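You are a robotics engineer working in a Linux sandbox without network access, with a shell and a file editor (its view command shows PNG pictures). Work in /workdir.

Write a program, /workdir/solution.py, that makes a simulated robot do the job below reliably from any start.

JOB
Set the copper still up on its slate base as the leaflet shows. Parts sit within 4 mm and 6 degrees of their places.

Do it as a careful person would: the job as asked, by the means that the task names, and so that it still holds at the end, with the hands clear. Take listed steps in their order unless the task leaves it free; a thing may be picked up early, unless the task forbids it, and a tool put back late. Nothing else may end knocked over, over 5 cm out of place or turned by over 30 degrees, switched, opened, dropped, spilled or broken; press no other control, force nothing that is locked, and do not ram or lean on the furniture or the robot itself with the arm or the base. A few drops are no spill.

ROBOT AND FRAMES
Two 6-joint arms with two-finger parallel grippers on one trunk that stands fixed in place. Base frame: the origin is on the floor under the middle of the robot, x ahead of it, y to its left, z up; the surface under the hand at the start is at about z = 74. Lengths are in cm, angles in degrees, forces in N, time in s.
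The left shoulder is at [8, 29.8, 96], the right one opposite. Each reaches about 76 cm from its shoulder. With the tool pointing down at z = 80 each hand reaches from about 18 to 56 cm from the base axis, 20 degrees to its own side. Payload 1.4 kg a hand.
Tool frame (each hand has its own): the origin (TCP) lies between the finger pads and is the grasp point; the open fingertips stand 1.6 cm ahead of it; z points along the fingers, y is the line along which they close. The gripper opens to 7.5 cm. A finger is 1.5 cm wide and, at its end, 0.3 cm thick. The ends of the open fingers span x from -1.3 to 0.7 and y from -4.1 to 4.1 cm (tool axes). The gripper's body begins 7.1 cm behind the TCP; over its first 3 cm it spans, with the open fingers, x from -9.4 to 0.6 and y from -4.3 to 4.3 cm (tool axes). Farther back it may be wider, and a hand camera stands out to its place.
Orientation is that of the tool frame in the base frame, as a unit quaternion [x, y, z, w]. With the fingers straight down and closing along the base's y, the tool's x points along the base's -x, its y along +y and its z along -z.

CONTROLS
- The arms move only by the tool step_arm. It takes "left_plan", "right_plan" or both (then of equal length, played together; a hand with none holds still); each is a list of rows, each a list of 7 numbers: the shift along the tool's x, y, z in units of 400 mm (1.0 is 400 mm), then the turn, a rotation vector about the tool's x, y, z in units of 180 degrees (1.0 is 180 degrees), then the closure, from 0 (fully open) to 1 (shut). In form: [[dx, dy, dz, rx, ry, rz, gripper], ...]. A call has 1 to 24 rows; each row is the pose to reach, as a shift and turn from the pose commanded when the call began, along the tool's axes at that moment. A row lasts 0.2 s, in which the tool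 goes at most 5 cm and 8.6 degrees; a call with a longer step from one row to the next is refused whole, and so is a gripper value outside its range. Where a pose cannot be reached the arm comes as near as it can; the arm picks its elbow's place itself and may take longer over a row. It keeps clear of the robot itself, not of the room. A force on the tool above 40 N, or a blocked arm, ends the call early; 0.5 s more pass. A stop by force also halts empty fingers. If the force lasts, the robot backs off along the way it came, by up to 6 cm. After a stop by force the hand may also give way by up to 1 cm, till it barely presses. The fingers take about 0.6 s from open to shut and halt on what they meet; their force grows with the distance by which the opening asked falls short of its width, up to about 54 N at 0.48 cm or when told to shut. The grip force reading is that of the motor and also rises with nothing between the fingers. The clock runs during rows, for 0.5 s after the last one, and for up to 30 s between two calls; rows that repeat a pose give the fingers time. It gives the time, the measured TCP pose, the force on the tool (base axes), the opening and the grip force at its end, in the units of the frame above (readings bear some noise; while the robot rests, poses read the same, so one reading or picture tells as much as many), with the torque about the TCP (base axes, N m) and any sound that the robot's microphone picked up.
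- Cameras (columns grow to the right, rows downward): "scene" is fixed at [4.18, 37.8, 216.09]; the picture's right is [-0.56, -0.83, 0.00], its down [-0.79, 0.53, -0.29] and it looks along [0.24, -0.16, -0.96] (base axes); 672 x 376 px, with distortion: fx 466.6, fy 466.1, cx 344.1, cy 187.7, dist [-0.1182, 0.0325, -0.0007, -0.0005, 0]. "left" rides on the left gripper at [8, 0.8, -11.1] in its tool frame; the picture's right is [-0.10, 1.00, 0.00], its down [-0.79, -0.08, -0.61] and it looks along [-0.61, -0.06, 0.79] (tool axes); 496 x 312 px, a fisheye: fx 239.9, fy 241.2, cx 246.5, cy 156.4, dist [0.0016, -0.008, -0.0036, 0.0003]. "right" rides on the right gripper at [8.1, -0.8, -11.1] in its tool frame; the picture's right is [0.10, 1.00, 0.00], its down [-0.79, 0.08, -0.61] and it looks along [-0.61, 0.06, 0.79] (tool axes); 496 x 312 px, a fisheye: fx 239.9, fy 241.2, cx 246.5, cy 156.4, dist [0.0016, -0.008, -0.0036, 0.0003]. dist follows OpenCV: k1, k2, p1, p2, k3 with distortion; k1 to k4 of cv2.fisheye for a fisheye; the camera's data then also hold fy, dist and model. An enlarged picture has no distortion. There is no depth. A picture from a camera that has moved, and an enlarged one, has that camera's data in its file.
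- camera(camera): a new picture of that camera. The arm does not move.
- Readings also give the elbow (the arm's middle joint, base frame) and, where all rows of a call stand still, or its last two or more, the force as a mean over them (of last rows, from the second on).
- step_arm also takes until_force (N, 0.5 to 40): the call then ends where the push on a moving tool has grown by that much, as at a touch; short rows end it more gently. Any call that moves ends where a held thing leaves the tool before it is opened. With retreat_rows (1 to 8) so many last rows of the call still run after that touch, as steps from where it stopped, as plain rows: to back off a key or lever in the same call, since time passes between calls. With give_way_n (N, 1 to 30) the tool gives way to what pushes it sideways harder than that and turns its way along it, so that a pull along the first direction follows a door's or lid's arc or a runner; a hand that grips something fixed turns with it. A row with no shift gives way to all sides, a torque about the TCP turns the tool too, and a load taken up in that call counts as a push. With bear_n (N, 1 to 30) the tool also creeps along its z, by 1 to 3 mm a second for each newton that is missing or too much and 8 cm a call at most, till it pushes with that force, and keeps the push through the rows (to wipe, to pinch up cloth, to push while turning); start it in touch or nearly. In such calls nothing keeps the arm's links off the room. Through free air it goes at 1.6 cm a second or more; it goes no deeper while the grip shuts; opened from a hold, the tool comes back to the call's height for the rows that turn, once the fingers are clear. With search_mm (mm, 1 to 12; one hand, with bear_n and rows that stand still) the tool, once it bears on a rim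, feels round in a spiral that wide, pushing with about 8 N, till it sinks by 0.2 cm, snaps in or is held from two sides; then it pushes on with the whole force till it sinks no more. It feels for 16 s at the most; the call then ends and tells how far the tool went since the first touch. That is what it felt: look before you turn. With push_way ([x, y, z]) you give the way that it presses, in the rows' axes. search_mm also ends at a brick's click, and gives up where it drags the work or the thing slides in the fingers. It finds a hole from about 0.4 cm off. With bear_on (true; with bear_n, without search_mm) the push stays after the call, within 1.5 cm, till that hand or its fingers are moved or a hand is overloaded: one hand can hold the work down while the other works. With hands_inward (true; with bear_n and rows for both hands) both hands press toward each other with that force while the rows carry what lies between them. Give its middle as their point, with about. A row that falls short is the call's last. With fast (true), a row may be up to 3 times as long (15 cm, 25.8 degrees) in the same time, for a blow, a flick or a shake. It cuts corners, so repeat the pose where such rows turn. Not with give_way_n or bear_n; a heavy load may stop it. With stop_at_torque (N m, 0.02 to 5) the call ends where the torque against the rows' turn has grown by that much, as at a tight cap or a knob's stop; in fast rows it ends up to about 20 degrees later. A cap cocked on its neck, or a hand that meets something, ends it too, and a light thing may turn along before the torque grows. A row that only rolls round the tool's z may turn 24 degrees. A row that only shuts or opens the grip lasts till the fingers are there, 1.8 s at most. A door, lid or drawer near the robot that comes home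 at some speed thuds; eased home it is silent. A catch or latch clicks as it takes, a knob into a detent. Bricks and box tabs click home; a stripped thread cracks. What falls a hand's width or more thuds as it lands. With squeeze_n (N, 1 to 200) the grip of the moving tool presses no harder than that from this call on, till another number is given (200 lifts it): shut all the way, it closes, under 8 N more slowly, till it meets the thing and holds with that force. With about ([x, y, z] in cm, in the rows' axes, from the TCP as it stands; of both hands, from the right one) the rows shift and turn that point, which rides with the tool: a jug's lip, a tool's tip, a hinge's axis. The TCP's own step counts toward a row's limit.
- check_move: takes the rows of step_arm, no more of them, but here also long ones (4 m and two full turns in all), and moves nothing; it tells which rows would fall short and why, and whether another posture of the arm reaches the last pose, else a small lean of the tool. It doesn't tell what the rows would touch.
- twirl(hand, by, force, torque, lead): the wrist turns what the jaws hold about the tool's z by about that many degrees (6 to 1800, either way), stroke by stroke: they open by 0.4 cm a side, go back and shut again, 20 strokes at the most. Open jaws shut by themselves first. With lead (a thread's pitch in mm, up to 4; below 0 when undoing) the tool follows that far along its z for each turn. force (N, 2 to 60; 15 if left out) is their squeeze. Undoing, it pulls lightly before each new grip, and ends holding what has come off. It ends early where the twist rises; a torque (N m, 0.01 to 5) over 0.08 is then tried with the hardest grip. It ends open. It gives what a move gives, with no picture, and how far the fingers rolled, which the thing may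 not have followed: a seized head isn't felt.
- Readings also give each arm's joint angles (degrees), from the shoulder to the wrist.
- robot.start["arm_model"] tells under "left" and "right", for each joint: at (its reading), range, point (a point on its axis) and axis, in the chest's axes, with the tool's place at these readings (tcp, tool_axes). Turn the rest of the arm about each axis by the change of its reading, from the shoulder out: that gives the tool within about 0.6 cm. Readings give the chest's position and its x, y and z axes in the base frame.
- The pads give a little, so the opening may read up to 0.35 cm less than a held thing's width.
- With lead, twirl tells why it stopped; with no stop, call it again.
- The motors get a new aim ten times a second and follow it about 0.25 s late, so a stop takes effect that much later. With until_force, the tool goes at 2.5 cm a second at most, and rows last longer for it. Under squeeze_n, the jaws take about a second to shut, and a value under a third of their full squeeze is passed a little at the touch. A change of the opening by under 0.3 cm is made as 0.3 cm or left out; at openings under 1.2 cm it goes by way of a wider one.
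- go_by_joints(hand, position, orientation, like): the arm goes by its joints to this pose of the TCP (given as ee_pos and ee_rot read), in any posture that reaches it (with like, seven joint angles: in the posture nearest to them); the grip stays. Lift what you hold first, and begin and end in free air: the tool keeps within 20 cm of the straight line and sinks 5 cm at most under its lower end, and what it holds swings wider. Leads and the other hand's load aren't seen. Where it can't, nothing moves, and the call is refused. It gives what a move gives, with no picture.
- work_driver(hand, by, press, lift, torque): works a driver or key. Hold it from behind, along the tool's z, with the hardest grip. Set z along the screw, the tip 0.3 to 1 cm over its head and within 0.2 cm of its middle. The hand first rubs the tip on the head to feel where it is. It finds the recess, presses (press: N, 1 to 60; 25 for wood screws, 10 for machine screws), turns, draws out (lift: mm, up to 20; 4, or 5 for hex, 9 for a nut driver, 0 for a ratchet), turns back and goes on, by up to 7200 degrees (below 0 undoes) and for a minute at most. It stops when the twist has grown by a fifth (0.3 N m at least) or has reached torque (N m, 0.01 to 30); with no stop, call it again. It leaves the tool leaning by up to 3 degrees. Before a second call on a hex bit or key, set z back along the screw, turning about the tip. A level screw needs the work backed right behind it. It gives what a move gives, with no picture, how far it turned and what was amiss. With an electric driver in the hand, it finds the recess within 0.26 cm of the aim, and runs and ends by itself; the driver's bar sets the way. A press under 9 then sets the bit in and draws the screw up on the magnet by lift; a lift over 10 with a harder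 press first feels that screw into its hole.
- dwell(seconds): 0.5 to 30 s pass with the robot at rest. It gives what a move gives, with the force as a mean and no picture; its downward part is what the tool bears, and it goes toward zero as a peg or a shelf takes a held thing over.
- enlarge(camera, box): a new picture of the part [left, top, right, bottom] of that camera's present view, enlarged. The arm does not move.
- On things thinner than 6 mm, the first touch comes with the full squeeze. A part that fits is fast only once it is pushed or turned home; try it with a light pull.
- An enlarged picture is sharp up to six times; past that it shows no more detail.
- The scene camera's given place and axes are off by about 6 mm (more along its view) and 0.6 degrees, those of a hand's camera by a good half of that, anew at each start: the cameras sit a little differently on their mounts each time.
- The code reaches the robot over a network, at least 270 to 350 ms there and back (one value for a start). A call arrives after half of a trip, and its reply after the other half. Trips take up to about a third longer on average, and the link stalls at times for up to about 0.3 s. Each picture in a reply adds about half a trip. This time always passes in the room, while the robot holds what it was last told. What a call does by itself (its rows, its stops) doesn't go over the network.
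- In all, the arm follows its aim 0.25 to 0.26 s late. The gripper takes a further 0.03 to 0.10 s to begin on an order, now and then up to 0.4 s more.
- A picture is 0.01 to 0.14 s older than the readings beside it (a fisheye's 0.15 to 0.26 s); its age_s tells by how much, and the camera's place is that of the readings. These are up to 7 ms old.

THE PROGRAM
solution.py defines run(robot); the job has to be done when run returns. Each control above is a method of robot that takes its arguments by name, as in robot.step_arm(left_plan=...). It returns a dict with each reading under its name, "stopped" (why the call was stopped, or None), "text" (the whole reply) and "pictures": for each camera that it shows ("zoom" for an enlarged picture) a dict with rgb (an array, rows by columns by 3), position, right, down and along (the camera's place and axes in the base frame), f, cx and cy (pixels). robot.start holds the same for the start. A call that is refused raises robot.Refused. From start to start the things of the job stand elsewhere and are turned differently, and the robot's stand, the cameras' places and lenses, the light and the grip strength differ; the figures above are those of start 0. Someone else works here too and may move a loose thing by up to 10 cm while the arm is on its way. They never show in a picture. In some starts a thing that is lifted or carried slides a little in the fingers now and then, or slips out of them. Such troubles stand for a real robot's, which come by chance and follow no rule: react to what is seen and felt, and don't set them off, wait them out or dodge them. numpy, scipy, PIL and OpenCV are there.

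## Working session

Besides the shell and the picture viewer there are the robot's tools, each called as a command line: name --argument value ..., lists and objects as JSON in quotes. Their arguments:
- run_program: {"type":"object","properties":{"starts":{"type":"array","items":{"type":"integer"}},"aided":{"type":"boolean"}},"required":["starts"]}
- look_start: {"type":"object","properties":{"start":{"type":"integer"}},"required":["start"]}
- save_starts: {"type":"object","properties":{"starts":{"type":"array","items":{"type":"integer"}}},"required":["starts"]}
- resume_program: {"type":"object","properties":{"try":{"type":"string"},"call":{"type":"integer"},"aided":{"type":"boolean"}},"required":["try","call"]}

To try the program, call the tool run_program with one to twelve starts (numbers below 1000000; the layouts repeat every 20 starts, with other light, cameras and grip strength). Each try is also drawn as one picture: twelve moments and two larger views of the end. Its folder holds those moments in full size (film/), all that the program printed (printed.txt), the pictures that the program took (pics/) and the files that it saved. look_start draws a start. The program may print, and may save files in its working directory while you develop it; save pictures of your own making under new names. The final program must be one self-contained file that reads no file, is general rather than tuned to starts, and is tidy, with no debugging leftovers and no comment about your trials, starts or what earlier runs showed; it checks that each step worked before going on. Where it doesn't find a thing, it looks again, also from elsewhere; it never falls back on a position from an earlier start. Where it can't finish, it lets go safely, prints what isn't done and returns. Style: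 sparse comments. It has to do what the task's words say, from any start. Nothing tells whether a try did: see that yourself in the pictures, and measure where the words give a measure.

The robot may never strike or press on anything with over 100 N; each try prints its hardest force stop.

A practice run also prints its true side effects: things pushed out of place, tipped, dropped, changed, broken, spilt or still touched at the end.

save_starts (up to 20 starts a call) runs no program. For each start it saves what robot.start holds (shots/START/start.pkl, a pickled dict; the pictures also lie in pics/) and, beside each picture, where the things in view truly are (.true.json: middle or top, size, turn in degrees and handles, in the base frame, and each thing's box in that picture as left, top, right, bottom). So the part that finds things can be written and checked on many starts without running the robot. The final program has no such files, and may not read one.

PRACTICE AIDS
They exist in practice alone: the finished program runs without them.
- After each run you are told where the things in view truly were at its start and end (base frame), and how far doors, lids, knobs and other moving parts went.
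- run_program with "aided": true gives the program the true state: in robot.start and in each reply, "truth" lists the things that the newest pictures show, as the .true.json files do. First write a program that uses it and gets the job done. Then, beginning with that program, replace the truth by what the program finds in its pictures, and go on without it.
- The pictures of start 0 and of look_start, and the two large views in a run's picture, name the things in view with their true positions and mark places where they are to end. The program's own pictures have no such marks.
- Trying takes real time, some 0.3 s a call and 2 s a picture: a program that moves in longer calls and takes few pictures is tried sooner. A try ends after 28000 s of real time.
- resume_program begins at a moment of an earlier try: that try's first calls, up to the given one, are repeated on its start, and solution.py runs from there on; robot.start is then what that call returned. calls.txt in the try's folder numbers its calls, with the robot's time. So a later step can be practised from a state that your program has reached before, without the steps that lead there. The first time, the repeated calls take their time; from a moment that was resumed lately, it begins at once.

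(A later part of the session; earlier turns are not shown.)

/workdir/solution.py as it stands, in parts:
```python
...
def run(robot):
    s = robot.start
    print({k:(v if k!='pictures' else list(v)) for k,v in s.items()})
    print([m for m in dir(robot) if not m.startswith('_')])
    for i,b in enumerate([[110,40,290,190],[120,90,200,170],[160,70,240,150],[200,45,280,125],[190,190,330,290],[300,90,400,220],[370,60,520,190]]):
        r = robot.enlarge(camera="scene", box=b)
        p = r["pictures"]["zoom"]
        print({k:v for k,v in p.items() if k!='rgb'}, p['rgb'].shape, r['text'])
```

View /workdir/runs/002_start0/pics/001_zoom.png

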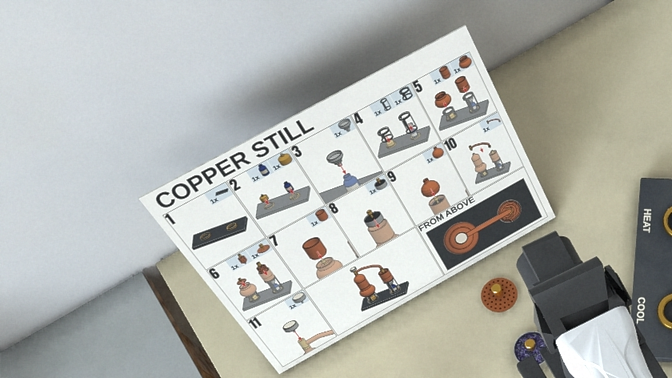

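View /workdir/runs/002_start0/pics/002_zoom.png

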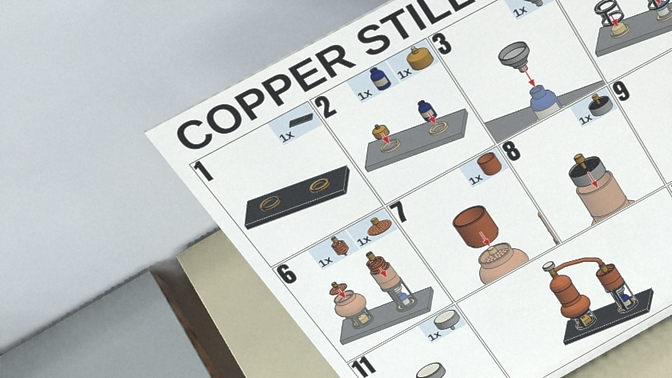

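View /workdir/runs/002_start0/pics/003_zoom.png

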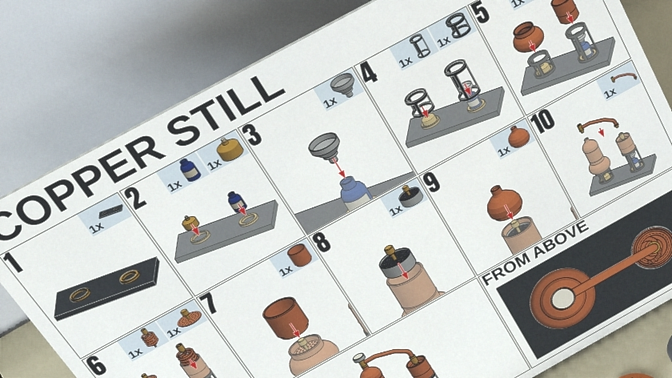

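View /workdir/runs/002_start0/film.png

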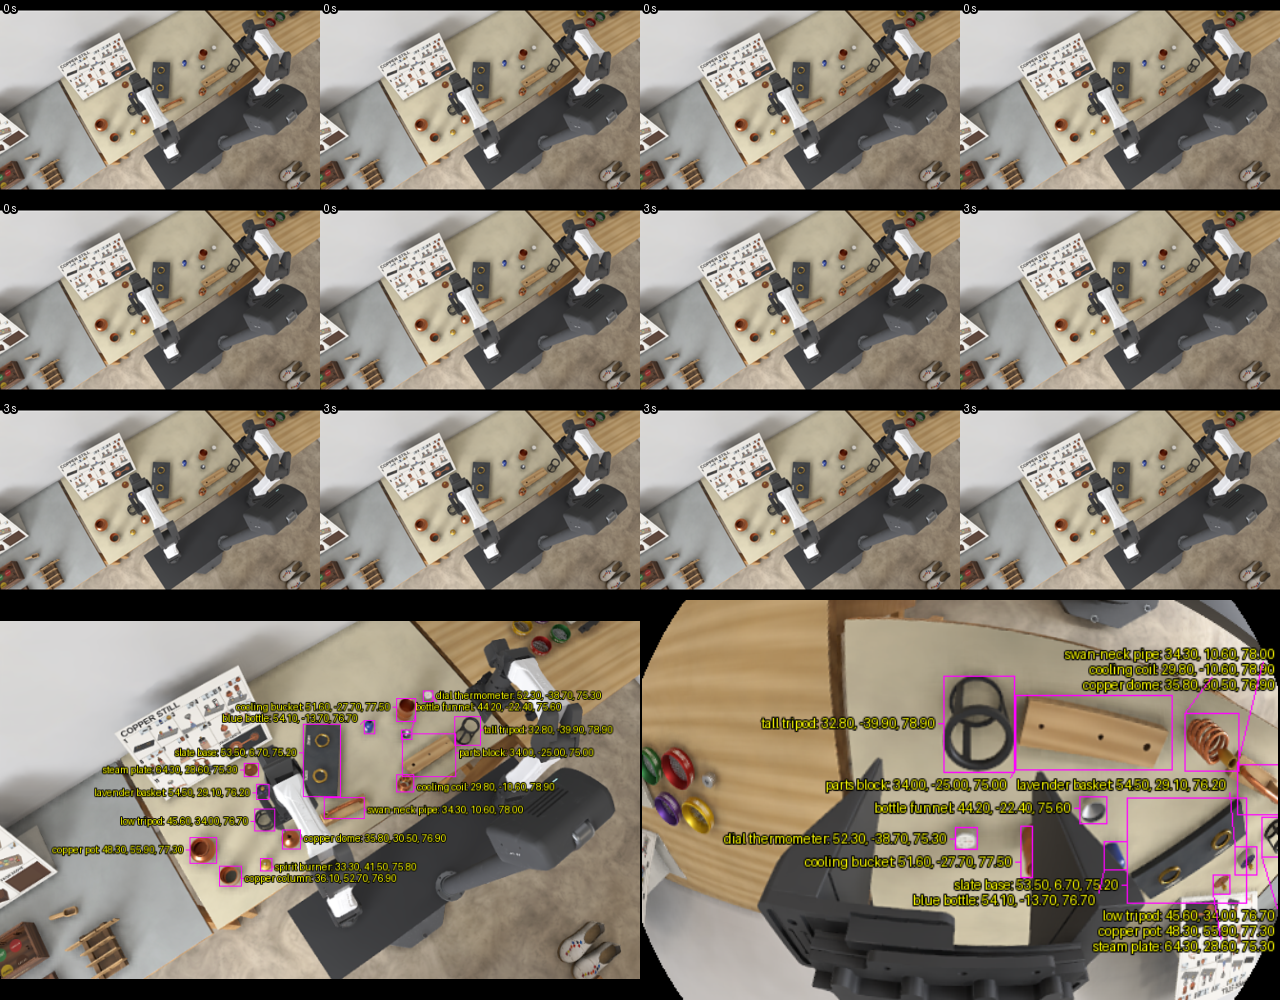

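View /workdir/runs/002_start0/pics/005_zoom.png

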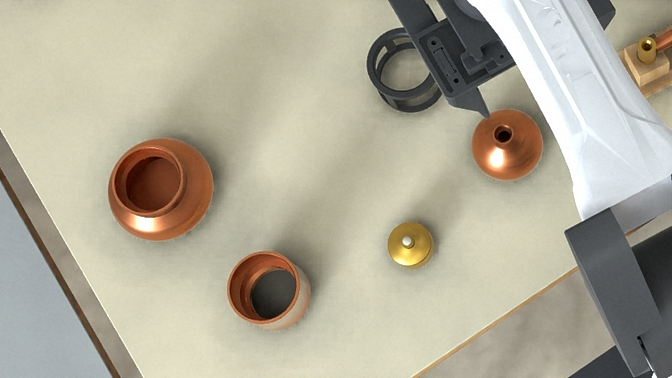

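View /workdir/runs/002_start0/pics/006_zoom.png

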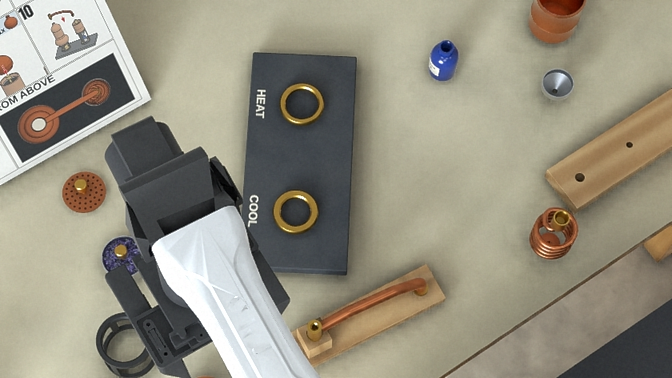

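View /workdir/runs/002_start0/pics/007_zoom.png

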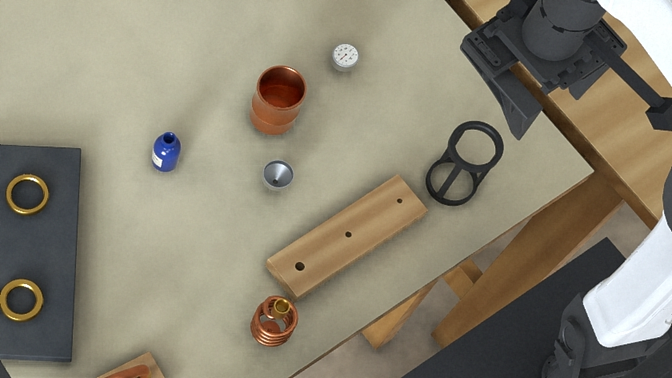

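```bash
cd /workdir; mkdir -p dev; cat > dev/ov.py <<'EOF'
import pickle, json, numpy as np, cv2
ims=[]
for s in range(20):
    st=pickle.load(open(f'shots/{s}/start.pkl','rb'))
    im=st['pictures']['scene']['rgb'][...,::-1].copy()
    cv2.putText(im,str(s),(5,25),0,1,(0,0,255),2)
    ims.append(im)
    p=st['pictures']['scene']
    print(s,im.shape,p['position'],p['along'],p['right'],p['f'],st['left_ee_pos'],st['right_ee_pos'],st['chest position'])
for k in range(0,20,6):
    a=ims[k:k+6]
    while len(a)<6:a.append(np.zeros_like(a[0]))
    cv2.imwrite(f'dev/ov{k//6}.png',np.vstack([np.hstack(a[i:i+2]) for i in (0,2,4)]))
names=None
T={}
for s in range(20):
    d={}
    for c in ('scene','left','right'):
        for t in json.load(open(f'shots/{s}/pics/000_{c}.true.json'))['things']:
            d[t['name']]=t
    T[s]=d
for n in T[0]:
    print(n)
    print('  ',[ (T[s][n]['centre'][0],T[s][n]['centre'][1],int(T[s][n]['yaw'])) if n in T[s] else None for s in range(20)])
    print('  ',set((tuple(T[s][n]['size']),round(T[s][n]['foot_top_z'][0]-T[s]['slate base']['foot_top_z'][0],1),T[s][n]['tilt']) for s in range(20) if n in T[s]))
print([T[s]['slate base']['foot_top_z'] for s in range(20)])
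print([set(T[s])-set(T[0]) for s in range(20)])
EOF
python3 dev/ov.py
```

```text
0 (376, 672, 3) [  4.18  37.8  216.09] [ 0.243  -0.1633 -0.9562] [-0.5576 -0.8301  0.    ] 466.6 [33.18, 27.57, 100.86] [29.32, -41.3, 95.92] [0.02, -0.03, 96.0]
1 (376, 672, 3) [ -41.81 -149.31  234.18] [ 0.3767  0.6616 -0.6483] [ 0.869  -0.4948  0.    ] 466.6 [26.93, 45.23, 101.72] [29.68, -15.17, 100.45] [0.01, -0.0, 95.99]
2 (376, 672, 3) [ -0.8  104.52 156.43] [ 0.4179 -0.7102 -0.5666] [-0.8619 -0.5071  0.    ] 466.6 [25.78, 8.74, 102.08] [34.48, -19.04, 96.16] [-0.0, 0.01, 95.99]
3 (376, 672, 3) [ 15.84 -78.68 149.42] [ 0.2764  0.6394 -0.7175] [ 0.9179 -0.3968  0.    ] 401.2 [27.94, 43.88, 100.04] [29.85, -14.72, 100.97] [-0.0, 0.01, 96.01]
4 (376, 672, 3) [ 16.81 -49.62 168.94] [ 0.2939  0.4988 -0.8153] [ 0.8616 -0.5076  0.    ] 319.8 [30.51, 24.89, 102.82] [30.19, -39.67, 96.03] [-0.01, 0.0, 95.98]
5 (376, 672, 3) [  5.   124.6  222.15] [ 0.2522 -0.6022 -0.7574] [-0.9224 -0.3862  0.    ] 466.6 [36.95, 23.05, 96.14] [28.49, -42.82, 98.06] [0.0, -0.0, 96.02]
6 (376, 672, 3) [ 25.31  61.   170.41] [ 0.222  -0.5072 -0.8327] [-0.9161 -0.401   0.    ] 369.3 [29.46, 41.13, 99.15] [32.54, -28.11, 100.59] [0.0, 0.02, 96.0]
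7 (376, 672, 3) [ 16.81  31.05 185.43] [ 0.2744 -0.1595 -0.9483] [-0.5025 -0.8646  0.    ] 397.7 [26.36, 46.56, 96.04] [30.2, -13.49, 96.15] [0.01, 0.0, 96.0]
8 (376, 672, 3) [ 32.72  76.47 159.26] [ 0.1767 -0.5987 -0.7812] [-0.9591 -0.2831  0.    ] 362.6 [26.69, 45.54, 101.83] [34.67, -18.74, 96.17] [-0.0, -0.0, 96.01]
9 (376, 672, 3) [ 17.18  68.39 165.17] [ 0.2668 -0.5743 -0.7739] [-0.9069 -0.4213  0.    ] 359.2 [25.63, 46.93, 98.13] [26.78, -45.43, 95.78] [0.01, -0.01, 95.99]
10 (376, 672, 3) [ 16.97 -44.87 173.7 ] [ 0.259   0.5032 -0.8245] [ 0.8891 -0.4577  0.    ] 364.8 [25.07, 47.93, 98.75] [27.57, -44.59, 101.01] [0.01, -0.01, 96.0]
11 (376, 672, 3) [ 12.22 116.68 171.29] [ 0.2912 -0.6921 -0.6604] [-0.9217 -0.3878  0.    ] 466.6 [33.12, 21.49, 98.67] [26.71, -5.89, 99.31] [-0.01, 0.02, 96.0]
12 (376, 672, 3) [-67.18 116.64 196.12] [ 0.6075 -0.5091 -0.6097] [-0.6423 -0.7665  0.    ] 466.6 [20.93, 51.62, 98.69] [29.93, -39.92, 96.06] [-0.0, -0.01, 95.98]
13 (376, 672, 3) [ -8.73 115.77 220.07] [ 0.3333 -0.5678 -0.7527] [-0.8624 -0.5062  0.    ] 466.6 [26.88, 45.77, 95.93] [28.75, -17.0, 99.18] [-0.0, 0.0, 95.99]
14 (376, 672, 3) [ -7.7   94.99 181.49] [ 0.4144 -0.5806 -0.7008] [-0.8139 -0.581   0.    ] 466.6 [26.52, 46.04, 96.05] [26.22, -46.58, 100.48] [0.02, 0.01, 96.01]
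15 (376, 672, 3) [ 10.31 114.81 167.43] [ 0.2986 -0.7125 -0.635 ] [-0.9223 -0.3865  0.    ] 466.6 [23.97, 48.72, 100.53] [26.52, -6.81, 100.59] [0.0, 0.0, 95.98]
16 (376, 672, 3) [ 27.97  70.02 165.29] [ 0.2307 -0.5594 -0.7962] [-0.9245 -0.3813  0.    ] 439.4 [29.24, 55.63, 96.08] [28.22, -43.13, 95.82] [0.02, 0.0, 95.99]
17 (376, 672, 3) [-10.4  124.71 214.19] [ 0.3086 -0.6138 -0.7266] [-0.8934 -0.4492  0.    ] 466.6 [24.07, 49.23, 95.95] [28.22, -43.27, 99.46] [-0.0, 0.01, 96.01]
18 (376, 672, 3) [ -81.95 -144.72  210.41] [ 0.5443  0.6357 -0.5474] [ 0.7596 -0.6504  0.    ] 466.6 [25.7, 47.18, 96.08] [26.74, -45.53, 96.04] [0.0, -0.0, 96.0]
19 (376, 672, 3) [ 25.84  66.21 167.95] [ 0.2629 -0.4811 -0.8363] [-0.8775 -0.4795  0.    ] 396.8 [26.99, 45.76, 99.3] [25.87, -47.11, 99.34] [-0.0, -0.0, 96.01]
slate base
   [(53.5, 6.7, 143), (58.5, 4.8, -93), (51.0, -6.7, -92), (47.7, -7.2, 171), (59.5, 15.3, -7), (63.7, 7.9, -100), (66.7, -12.9, 161), (52.9, 2.6, -71), (70.5, -1.3, -17), (43.2, -1.3, -81), (53.7, 9.8, 177), (55.7, 5.8, 1), (52.6, 18.4, -85), (60.3, -0.6, 6), (64.2, -1.7, 86), (66.6, -0.9, -27), (58.7, 2.7, -91), (50.4, 8.2, 94), (56.4, 4.3, 179), (60.3, 2.7, -70)]
   {((26.0, 12.0, 2.5), 0.0, 0)}
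spirit burner
   [(33.3, 41.5, -35), (30.5, 43.3, 124), (31.1, 13.2, 5), (29.0, 34.4, 1), (31.9, 17.3, -142), (66.1, 29.7, -2), (63.1, 5.2, 14), (40.4, 31.3, 110), (45.1, -5.3, -90), (26.4, 36.2, 86), (31.8, 27.0, 167), (42.0, 22.7, 155), (24.3, 21.5, -133), (48.9, 55.7, 77), (52.8, 57.1, 37), (44.8, 24.6, -164), (47.0, 34.8, -72), (50.9, 43.6, -177), (39.4, 47.6, -77), (54.4, 38.9, -139)]
   {((3.6, 3.6, 3.6), 0.0, 0)}
low tripod
   [(45.6, 34.0, 91), (41.3, 39.4, 119), (34.2, 21.4, -125), (49.8, 12.8, 39), (63.7, 44.5, -28), (54.3, 54.7, 114), (58.4, 40.3, -126), (57.3, 54.4, -23), (34.4, 33.1, 9), (56.3, 38.8, -82), (41.6, 39.0, 163), (48.0, 57.4, -61), (51.4, 59.6, -161), (45.9, 43.0, 127), (46.6, 28.2, 72), (53.5, 19.4, 19), (60.2, 43.8, -141), (59.3, 54.7, 111), (31.4, 50.6, 61), (45.0, 29.2, 112)]
   {((5.9, 5.9, 5.4), 0.0, 0)}
copper pot
   [(48.3, 55.9, -78), (62.6, 25.8, -82), (42.3, 34.8, 122), (52.1, 38.5, -167), (37.5, 32.3, -142), (40.2, 41.4, -22), (63.8, 24.0, 79), (63.4, 31.8, 121), (43.7, 15.9, -9), (51.3, 20.2, -169), (41.9, 27.0, 132), (48.0, 34.4, -23), (52.8, 42.1, 71), (36.8, 23.9, 109), (61.9, 54.0, 179), (62.7, 34.1, -165), (62.5, 27.2, -145), (61.7, 36.7, -107), (54.3, 35.4, -108), (58.8, 25.2, 68)]
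   {((8.6, 8.6, 6.6), 0.0, 0)}
steam plate
   [(64.3, 28.6, -153), (26.3, 16.9, 150), (46.2, 18.8, -45), (23.6, 16.0, 31), (38.8, 43.9, 11), (53.5, 28.6, 29), (46.4, 42.1, 50), (47.9, 27.9, 84), (47.7, 49.3, -48), (58.1, 30.9, 8), (51.2, 55.3, 100), (41.0, 47.9, 116), (37.5, 60.2, -126), (59.7, 27.4, -107), (37.9, 49.1, 79), (48.3, 38.0, 136), (38.1, 44.7, -44), (30.8, 26.4, 176), (32.6, 37.4, -85), (33.8, 9.5, 172)]
   {((4.9, 4.9, 2.7), 0.0, 0)}
copper column
   [(36.1, 52.7, 178), (57.6, 41.2, -91), (62.6, 28.3, -56), (35.2, 43.4, -112), (40.4, 56.1, -102), (39.9, 15.8, 49), (50.7, 27.5, -98), (32.1, 40.1, 52), (61.0, 20.2, -38), (35.1, 19.2, 136), (31.6, 56.0, 163), (63.2, 49.5, 161), (39.5, 50.1, -18), (33.8, 42.3, 125), (36.3, 34.4, 171), (27.4, 40.3, 54), (33.8, 29.9, -97), (35.4, 41.5, 131), (42.7, 23.2, -96), (36.5, 42.6, 17)]
   {((5.7, 5.7, 5.8), 0.0, 0)}
lavender basket
   [(54.5, 29.1, 83), (29.4, -9.6, 123), (53.6, 32.3, 41), (33.6, 12.1, 38), (48.7, 27.8, -84), (50.1, 15.9, -38), (55.3, 12.2, 110), (34.4, 20.5, -87), (56.6, 40.2, 111), (47.7, 47.2, 25), (60.7, 36.9, 100), (57.8, 21.2, 62), (31.9, 36.1, -143), (63.5, 42.6, 172), (49.3, 5.8, -106), (38.1, 30.9, -97), (51.1, 27.2, -164), (46.8, 35.2, 136), (53.9, 24.0, 160), (41.5, 9.4, 149)]
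   {((4.9, 4.9, 4.5), 0.0, 0)}
copper dome
   [(35.8, 30.5, 87), (50.3, 58.3, 22), (28.4, 37.5, 90), (38.9, 28.0, -81), (67.3, 61.4, 101), (67.5, 39.9, -40), (33.5, 26.4, -124), (42.3, 42.8, -158), (38.3, 44.5, -135), (36.3, 31.9, 7), (57.1, 26.3, -157), (30.7, 38.7, -20), (26.5, 57.9, -45), (50.3, 21.2, -79), (54.5, 38.3, -35), (45.9, 57.3, 111), (50.9, 45.6, 5), (43.4, 57.7, 68), (54.6, 46.6, -63), (56.3, 51.8, 139)]
   {((5.9, 5.9, 5.8), 0.0, 0)}
blue bottle
   [(54.1, -13.7, 143), (51.9, -42.4, -110), (40.8, -6.1, 152), (58.8, -20.2, 118), (60.2, 2.0, 96), (62.3, -29.1, 15), (32.4, -47.7, -160), (29.4, -11.9, -73), (45.1, 3.7, -177), (40.1, -33.3, 97), (41.6, -8.5, 14), (29.4, -29.3, 38), (52.0, -4.6, 85), (64.2, -21.2, 178), (77.0, -23.9, 51), (29.7, -7.0, 86), (45.8, -31.1, -53), (45.6, -32.5, 76), (37.9, -0.9, -68), (55.0, -15.9, 174)]
   {((3.2, 3.2, 5.5), 0.0, 0)}
bottle funnel
   [(44.2, -22.4, 10), (45.1, -6.6, 84), (49.4, -48.0, -174), (60.9, -27.7, 86), (48.4, 1.5, -105), (34.4, 6.0, -153), (39.3, -48.9, 74), (42.3, -15.8, -118), (41.9, -35.1, 138), (30.3, -44.5, 133), (46.5, -35.3, -177), (50.5, -22.2, -126), (69.8, -1.0, 97), (50.9, -30.5, -38), (58.7, -29.1, -165), (32.1, -1.5, 82), (38.7, 1.7, -99), (37.1, -35.1, -22), (33.8, -41.9, -156), (45.6, -5.4, -118)]
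   {((3.7, 3.7, 3.3), 0.0, 0)}
tall tripod
   [(32.8, -39.9, 75), (54.0, -31.0, -147), (46.0, -34.3, 113), (42.7, -29.1, -22), (73.0, -30.7, -118), (55.3, -35.0, -12), (65.0, -41.4, 104), (52.5, -26.2, 123), (52.0, -17.3, 8), (64.4, -21.9, 73), (61.7, -4.9, 126), (73.0, -30.5, -72), (51.7, -26.8, -76), (45.3, -14.8, 157), (47.9, -12.5, 102), (56.6, -25.5, 140), (74.5, -12.6, -16), (61.1, -18.7, -95), (48.3, -40.7, 95), (60.9, -24.6, -125)]
   {((5.9, 5.9, 9.8), 0.0, 0)}
cooling bucket
   [(51.6, -27.7, 74), (54.5, -18.1, -53), (61.7, -38.5, -34), (55.1, -40.1, -80), (48.0, -22.2, -125), (56.6, -44.6, -42), (55.4, -31.6, 1), (69.8, -21.3, 44), (67.2, -25.4, 55), (41.6, -22.1, -153), (54.5, -14.2, 75), (61.0, -11.1, 34), (60.1, -1.8, 5), (30.7, -8.7, -68), (34.3, -41.3, 28), (45.9, -20.3, -49), (57.6, -40.6, -51), (42.8, -24.5, 71), (68.0, -8.5, -167), (74.7, -16.5, 99)]
   {((5.7, 5.7, 7.0), 0.0, 0)}
cooling coil
   [(29.8, -10.6, 115), (43.0, -32.7, 68), (67.8, -14.0, -67), (44.0, -40.0, -97), (33.5, -5.3, -1), (46.3, -31.8, -103), (44.5, -41.3, -126), (36.7, -42.3, 166), (58.5, -28.8, 95), (29.2, -11.1, -29), (59.7, -23.1, 59), (51.2, -9.6, 98), (31.4, -28.1, 45), (51.1, -45.0, -93), (48.4, -30.8, -94), (67.1, -17.2, 145), (48.2, -16.9, 122), (44.6, -13.4, -151), (44.3, -16.0, -12), (43.1, -45.9, -18)]
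   {((4.7, 4.7, 9.8), 0.0, 0), ((4.7, 4.7, 9.8), -1.0, 90)}
swan-neck pipe
   [(34.3, 10.6, -97), (41.6, 7.3, -105), (32.6, -3.0, -91), (27.7, -18.2, -103), (39.5, 15.9, -96), (44.3, -2.5, -77), (35.9, -7.7, -99), (34.5, 1.4, -86), (34.0, 3.7, -92), (30.4, 3.0, -89), (33.0, -3.7, -74), (35.7, 6.6, -102), (32.4, 10.1, -93), (40.2, 4.1, -99), (41.3, 8.7, -96), (34.3, 10.6, -121), (38.7, 15.9, -56), (35.2, 12.9, -94), (31.5, 8.4, -89), (36.6, -4.3, -76)]
   {((14.7, 1.7, 7.2), 0.4, 0)}
dial thermometer
   [(52.3, -38.7, -81), (43.6, -13.2, 155), (55.7, -25.7, 30), (40.7, -50.5, -165), (47.4, -36.8, -42), (45.2, -23.5, 169), (43.1, -9.2, 155), (70.1, -11.4, 114), (27.3, -14.9, -98), (52.5, -47.0, -178), (55.6, -29.6, -174), (29.4, -8.2, 143), (43.9, -1.1, 158), (67.1, -30.6, -102), (56.3, -20.1, -1), (26.5, -24.6, -6), (57.9, -25.5, 101), (74.7, -1.6, -14), (31.6, -9.0, -159), (51.6, -33.9, 25)]
   {((3.2, 3.2, 2.7), 0.0, 0)}
parts block
   [(34.0, -25.0, -90), (34.0, -25.0, -90), (34.0, -30.0, -90), None, None, (39.0, -25.0, -90), (39.0, -35.0, -90), (34.0, -25.0, -90), (34.0, -25.0, -90), (29.0, -30.0, -90), (34.0, -25.0, -90), None, (29.0, -10.0, -90), (34.0, -25.0, -90), (39.0, -25.0, -90), (34.0, -20.0, -90), (39.0, -25.0, -90), (34.0, -15.0, -90), (34.0, -25.0, -90), (39.0, -25.0, -90)]
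   {((19.0, 5.6, 2.0), 0.0, 0)}
[[74.0, 76.5], [74.0, 76.5], [74.0, 76.5], [74.0, 76.5], [74.0, 76.5], [74.0, 76.5], [74.0, 76.5], [74.0, 76.5], [74.0, 76.5], [74.0, 76.5], [74.0, 76.5], [74.0, 76.5], [74.0, 76.5], [74.0, 76.5], [74.0, 76.5], [74.0, 76.5], [74.0, 76.5], [74.0, 76.5], [74.0, 76.5], [74.0, 76.5]]
[set(), set(), set(), {'pipe rest'}, {'pipe rest'}, set(), set(), set(), set(), set(), set(), {'pipe rest'}, set(), set(), set(), set(), set(), set(), set(), set()]
```

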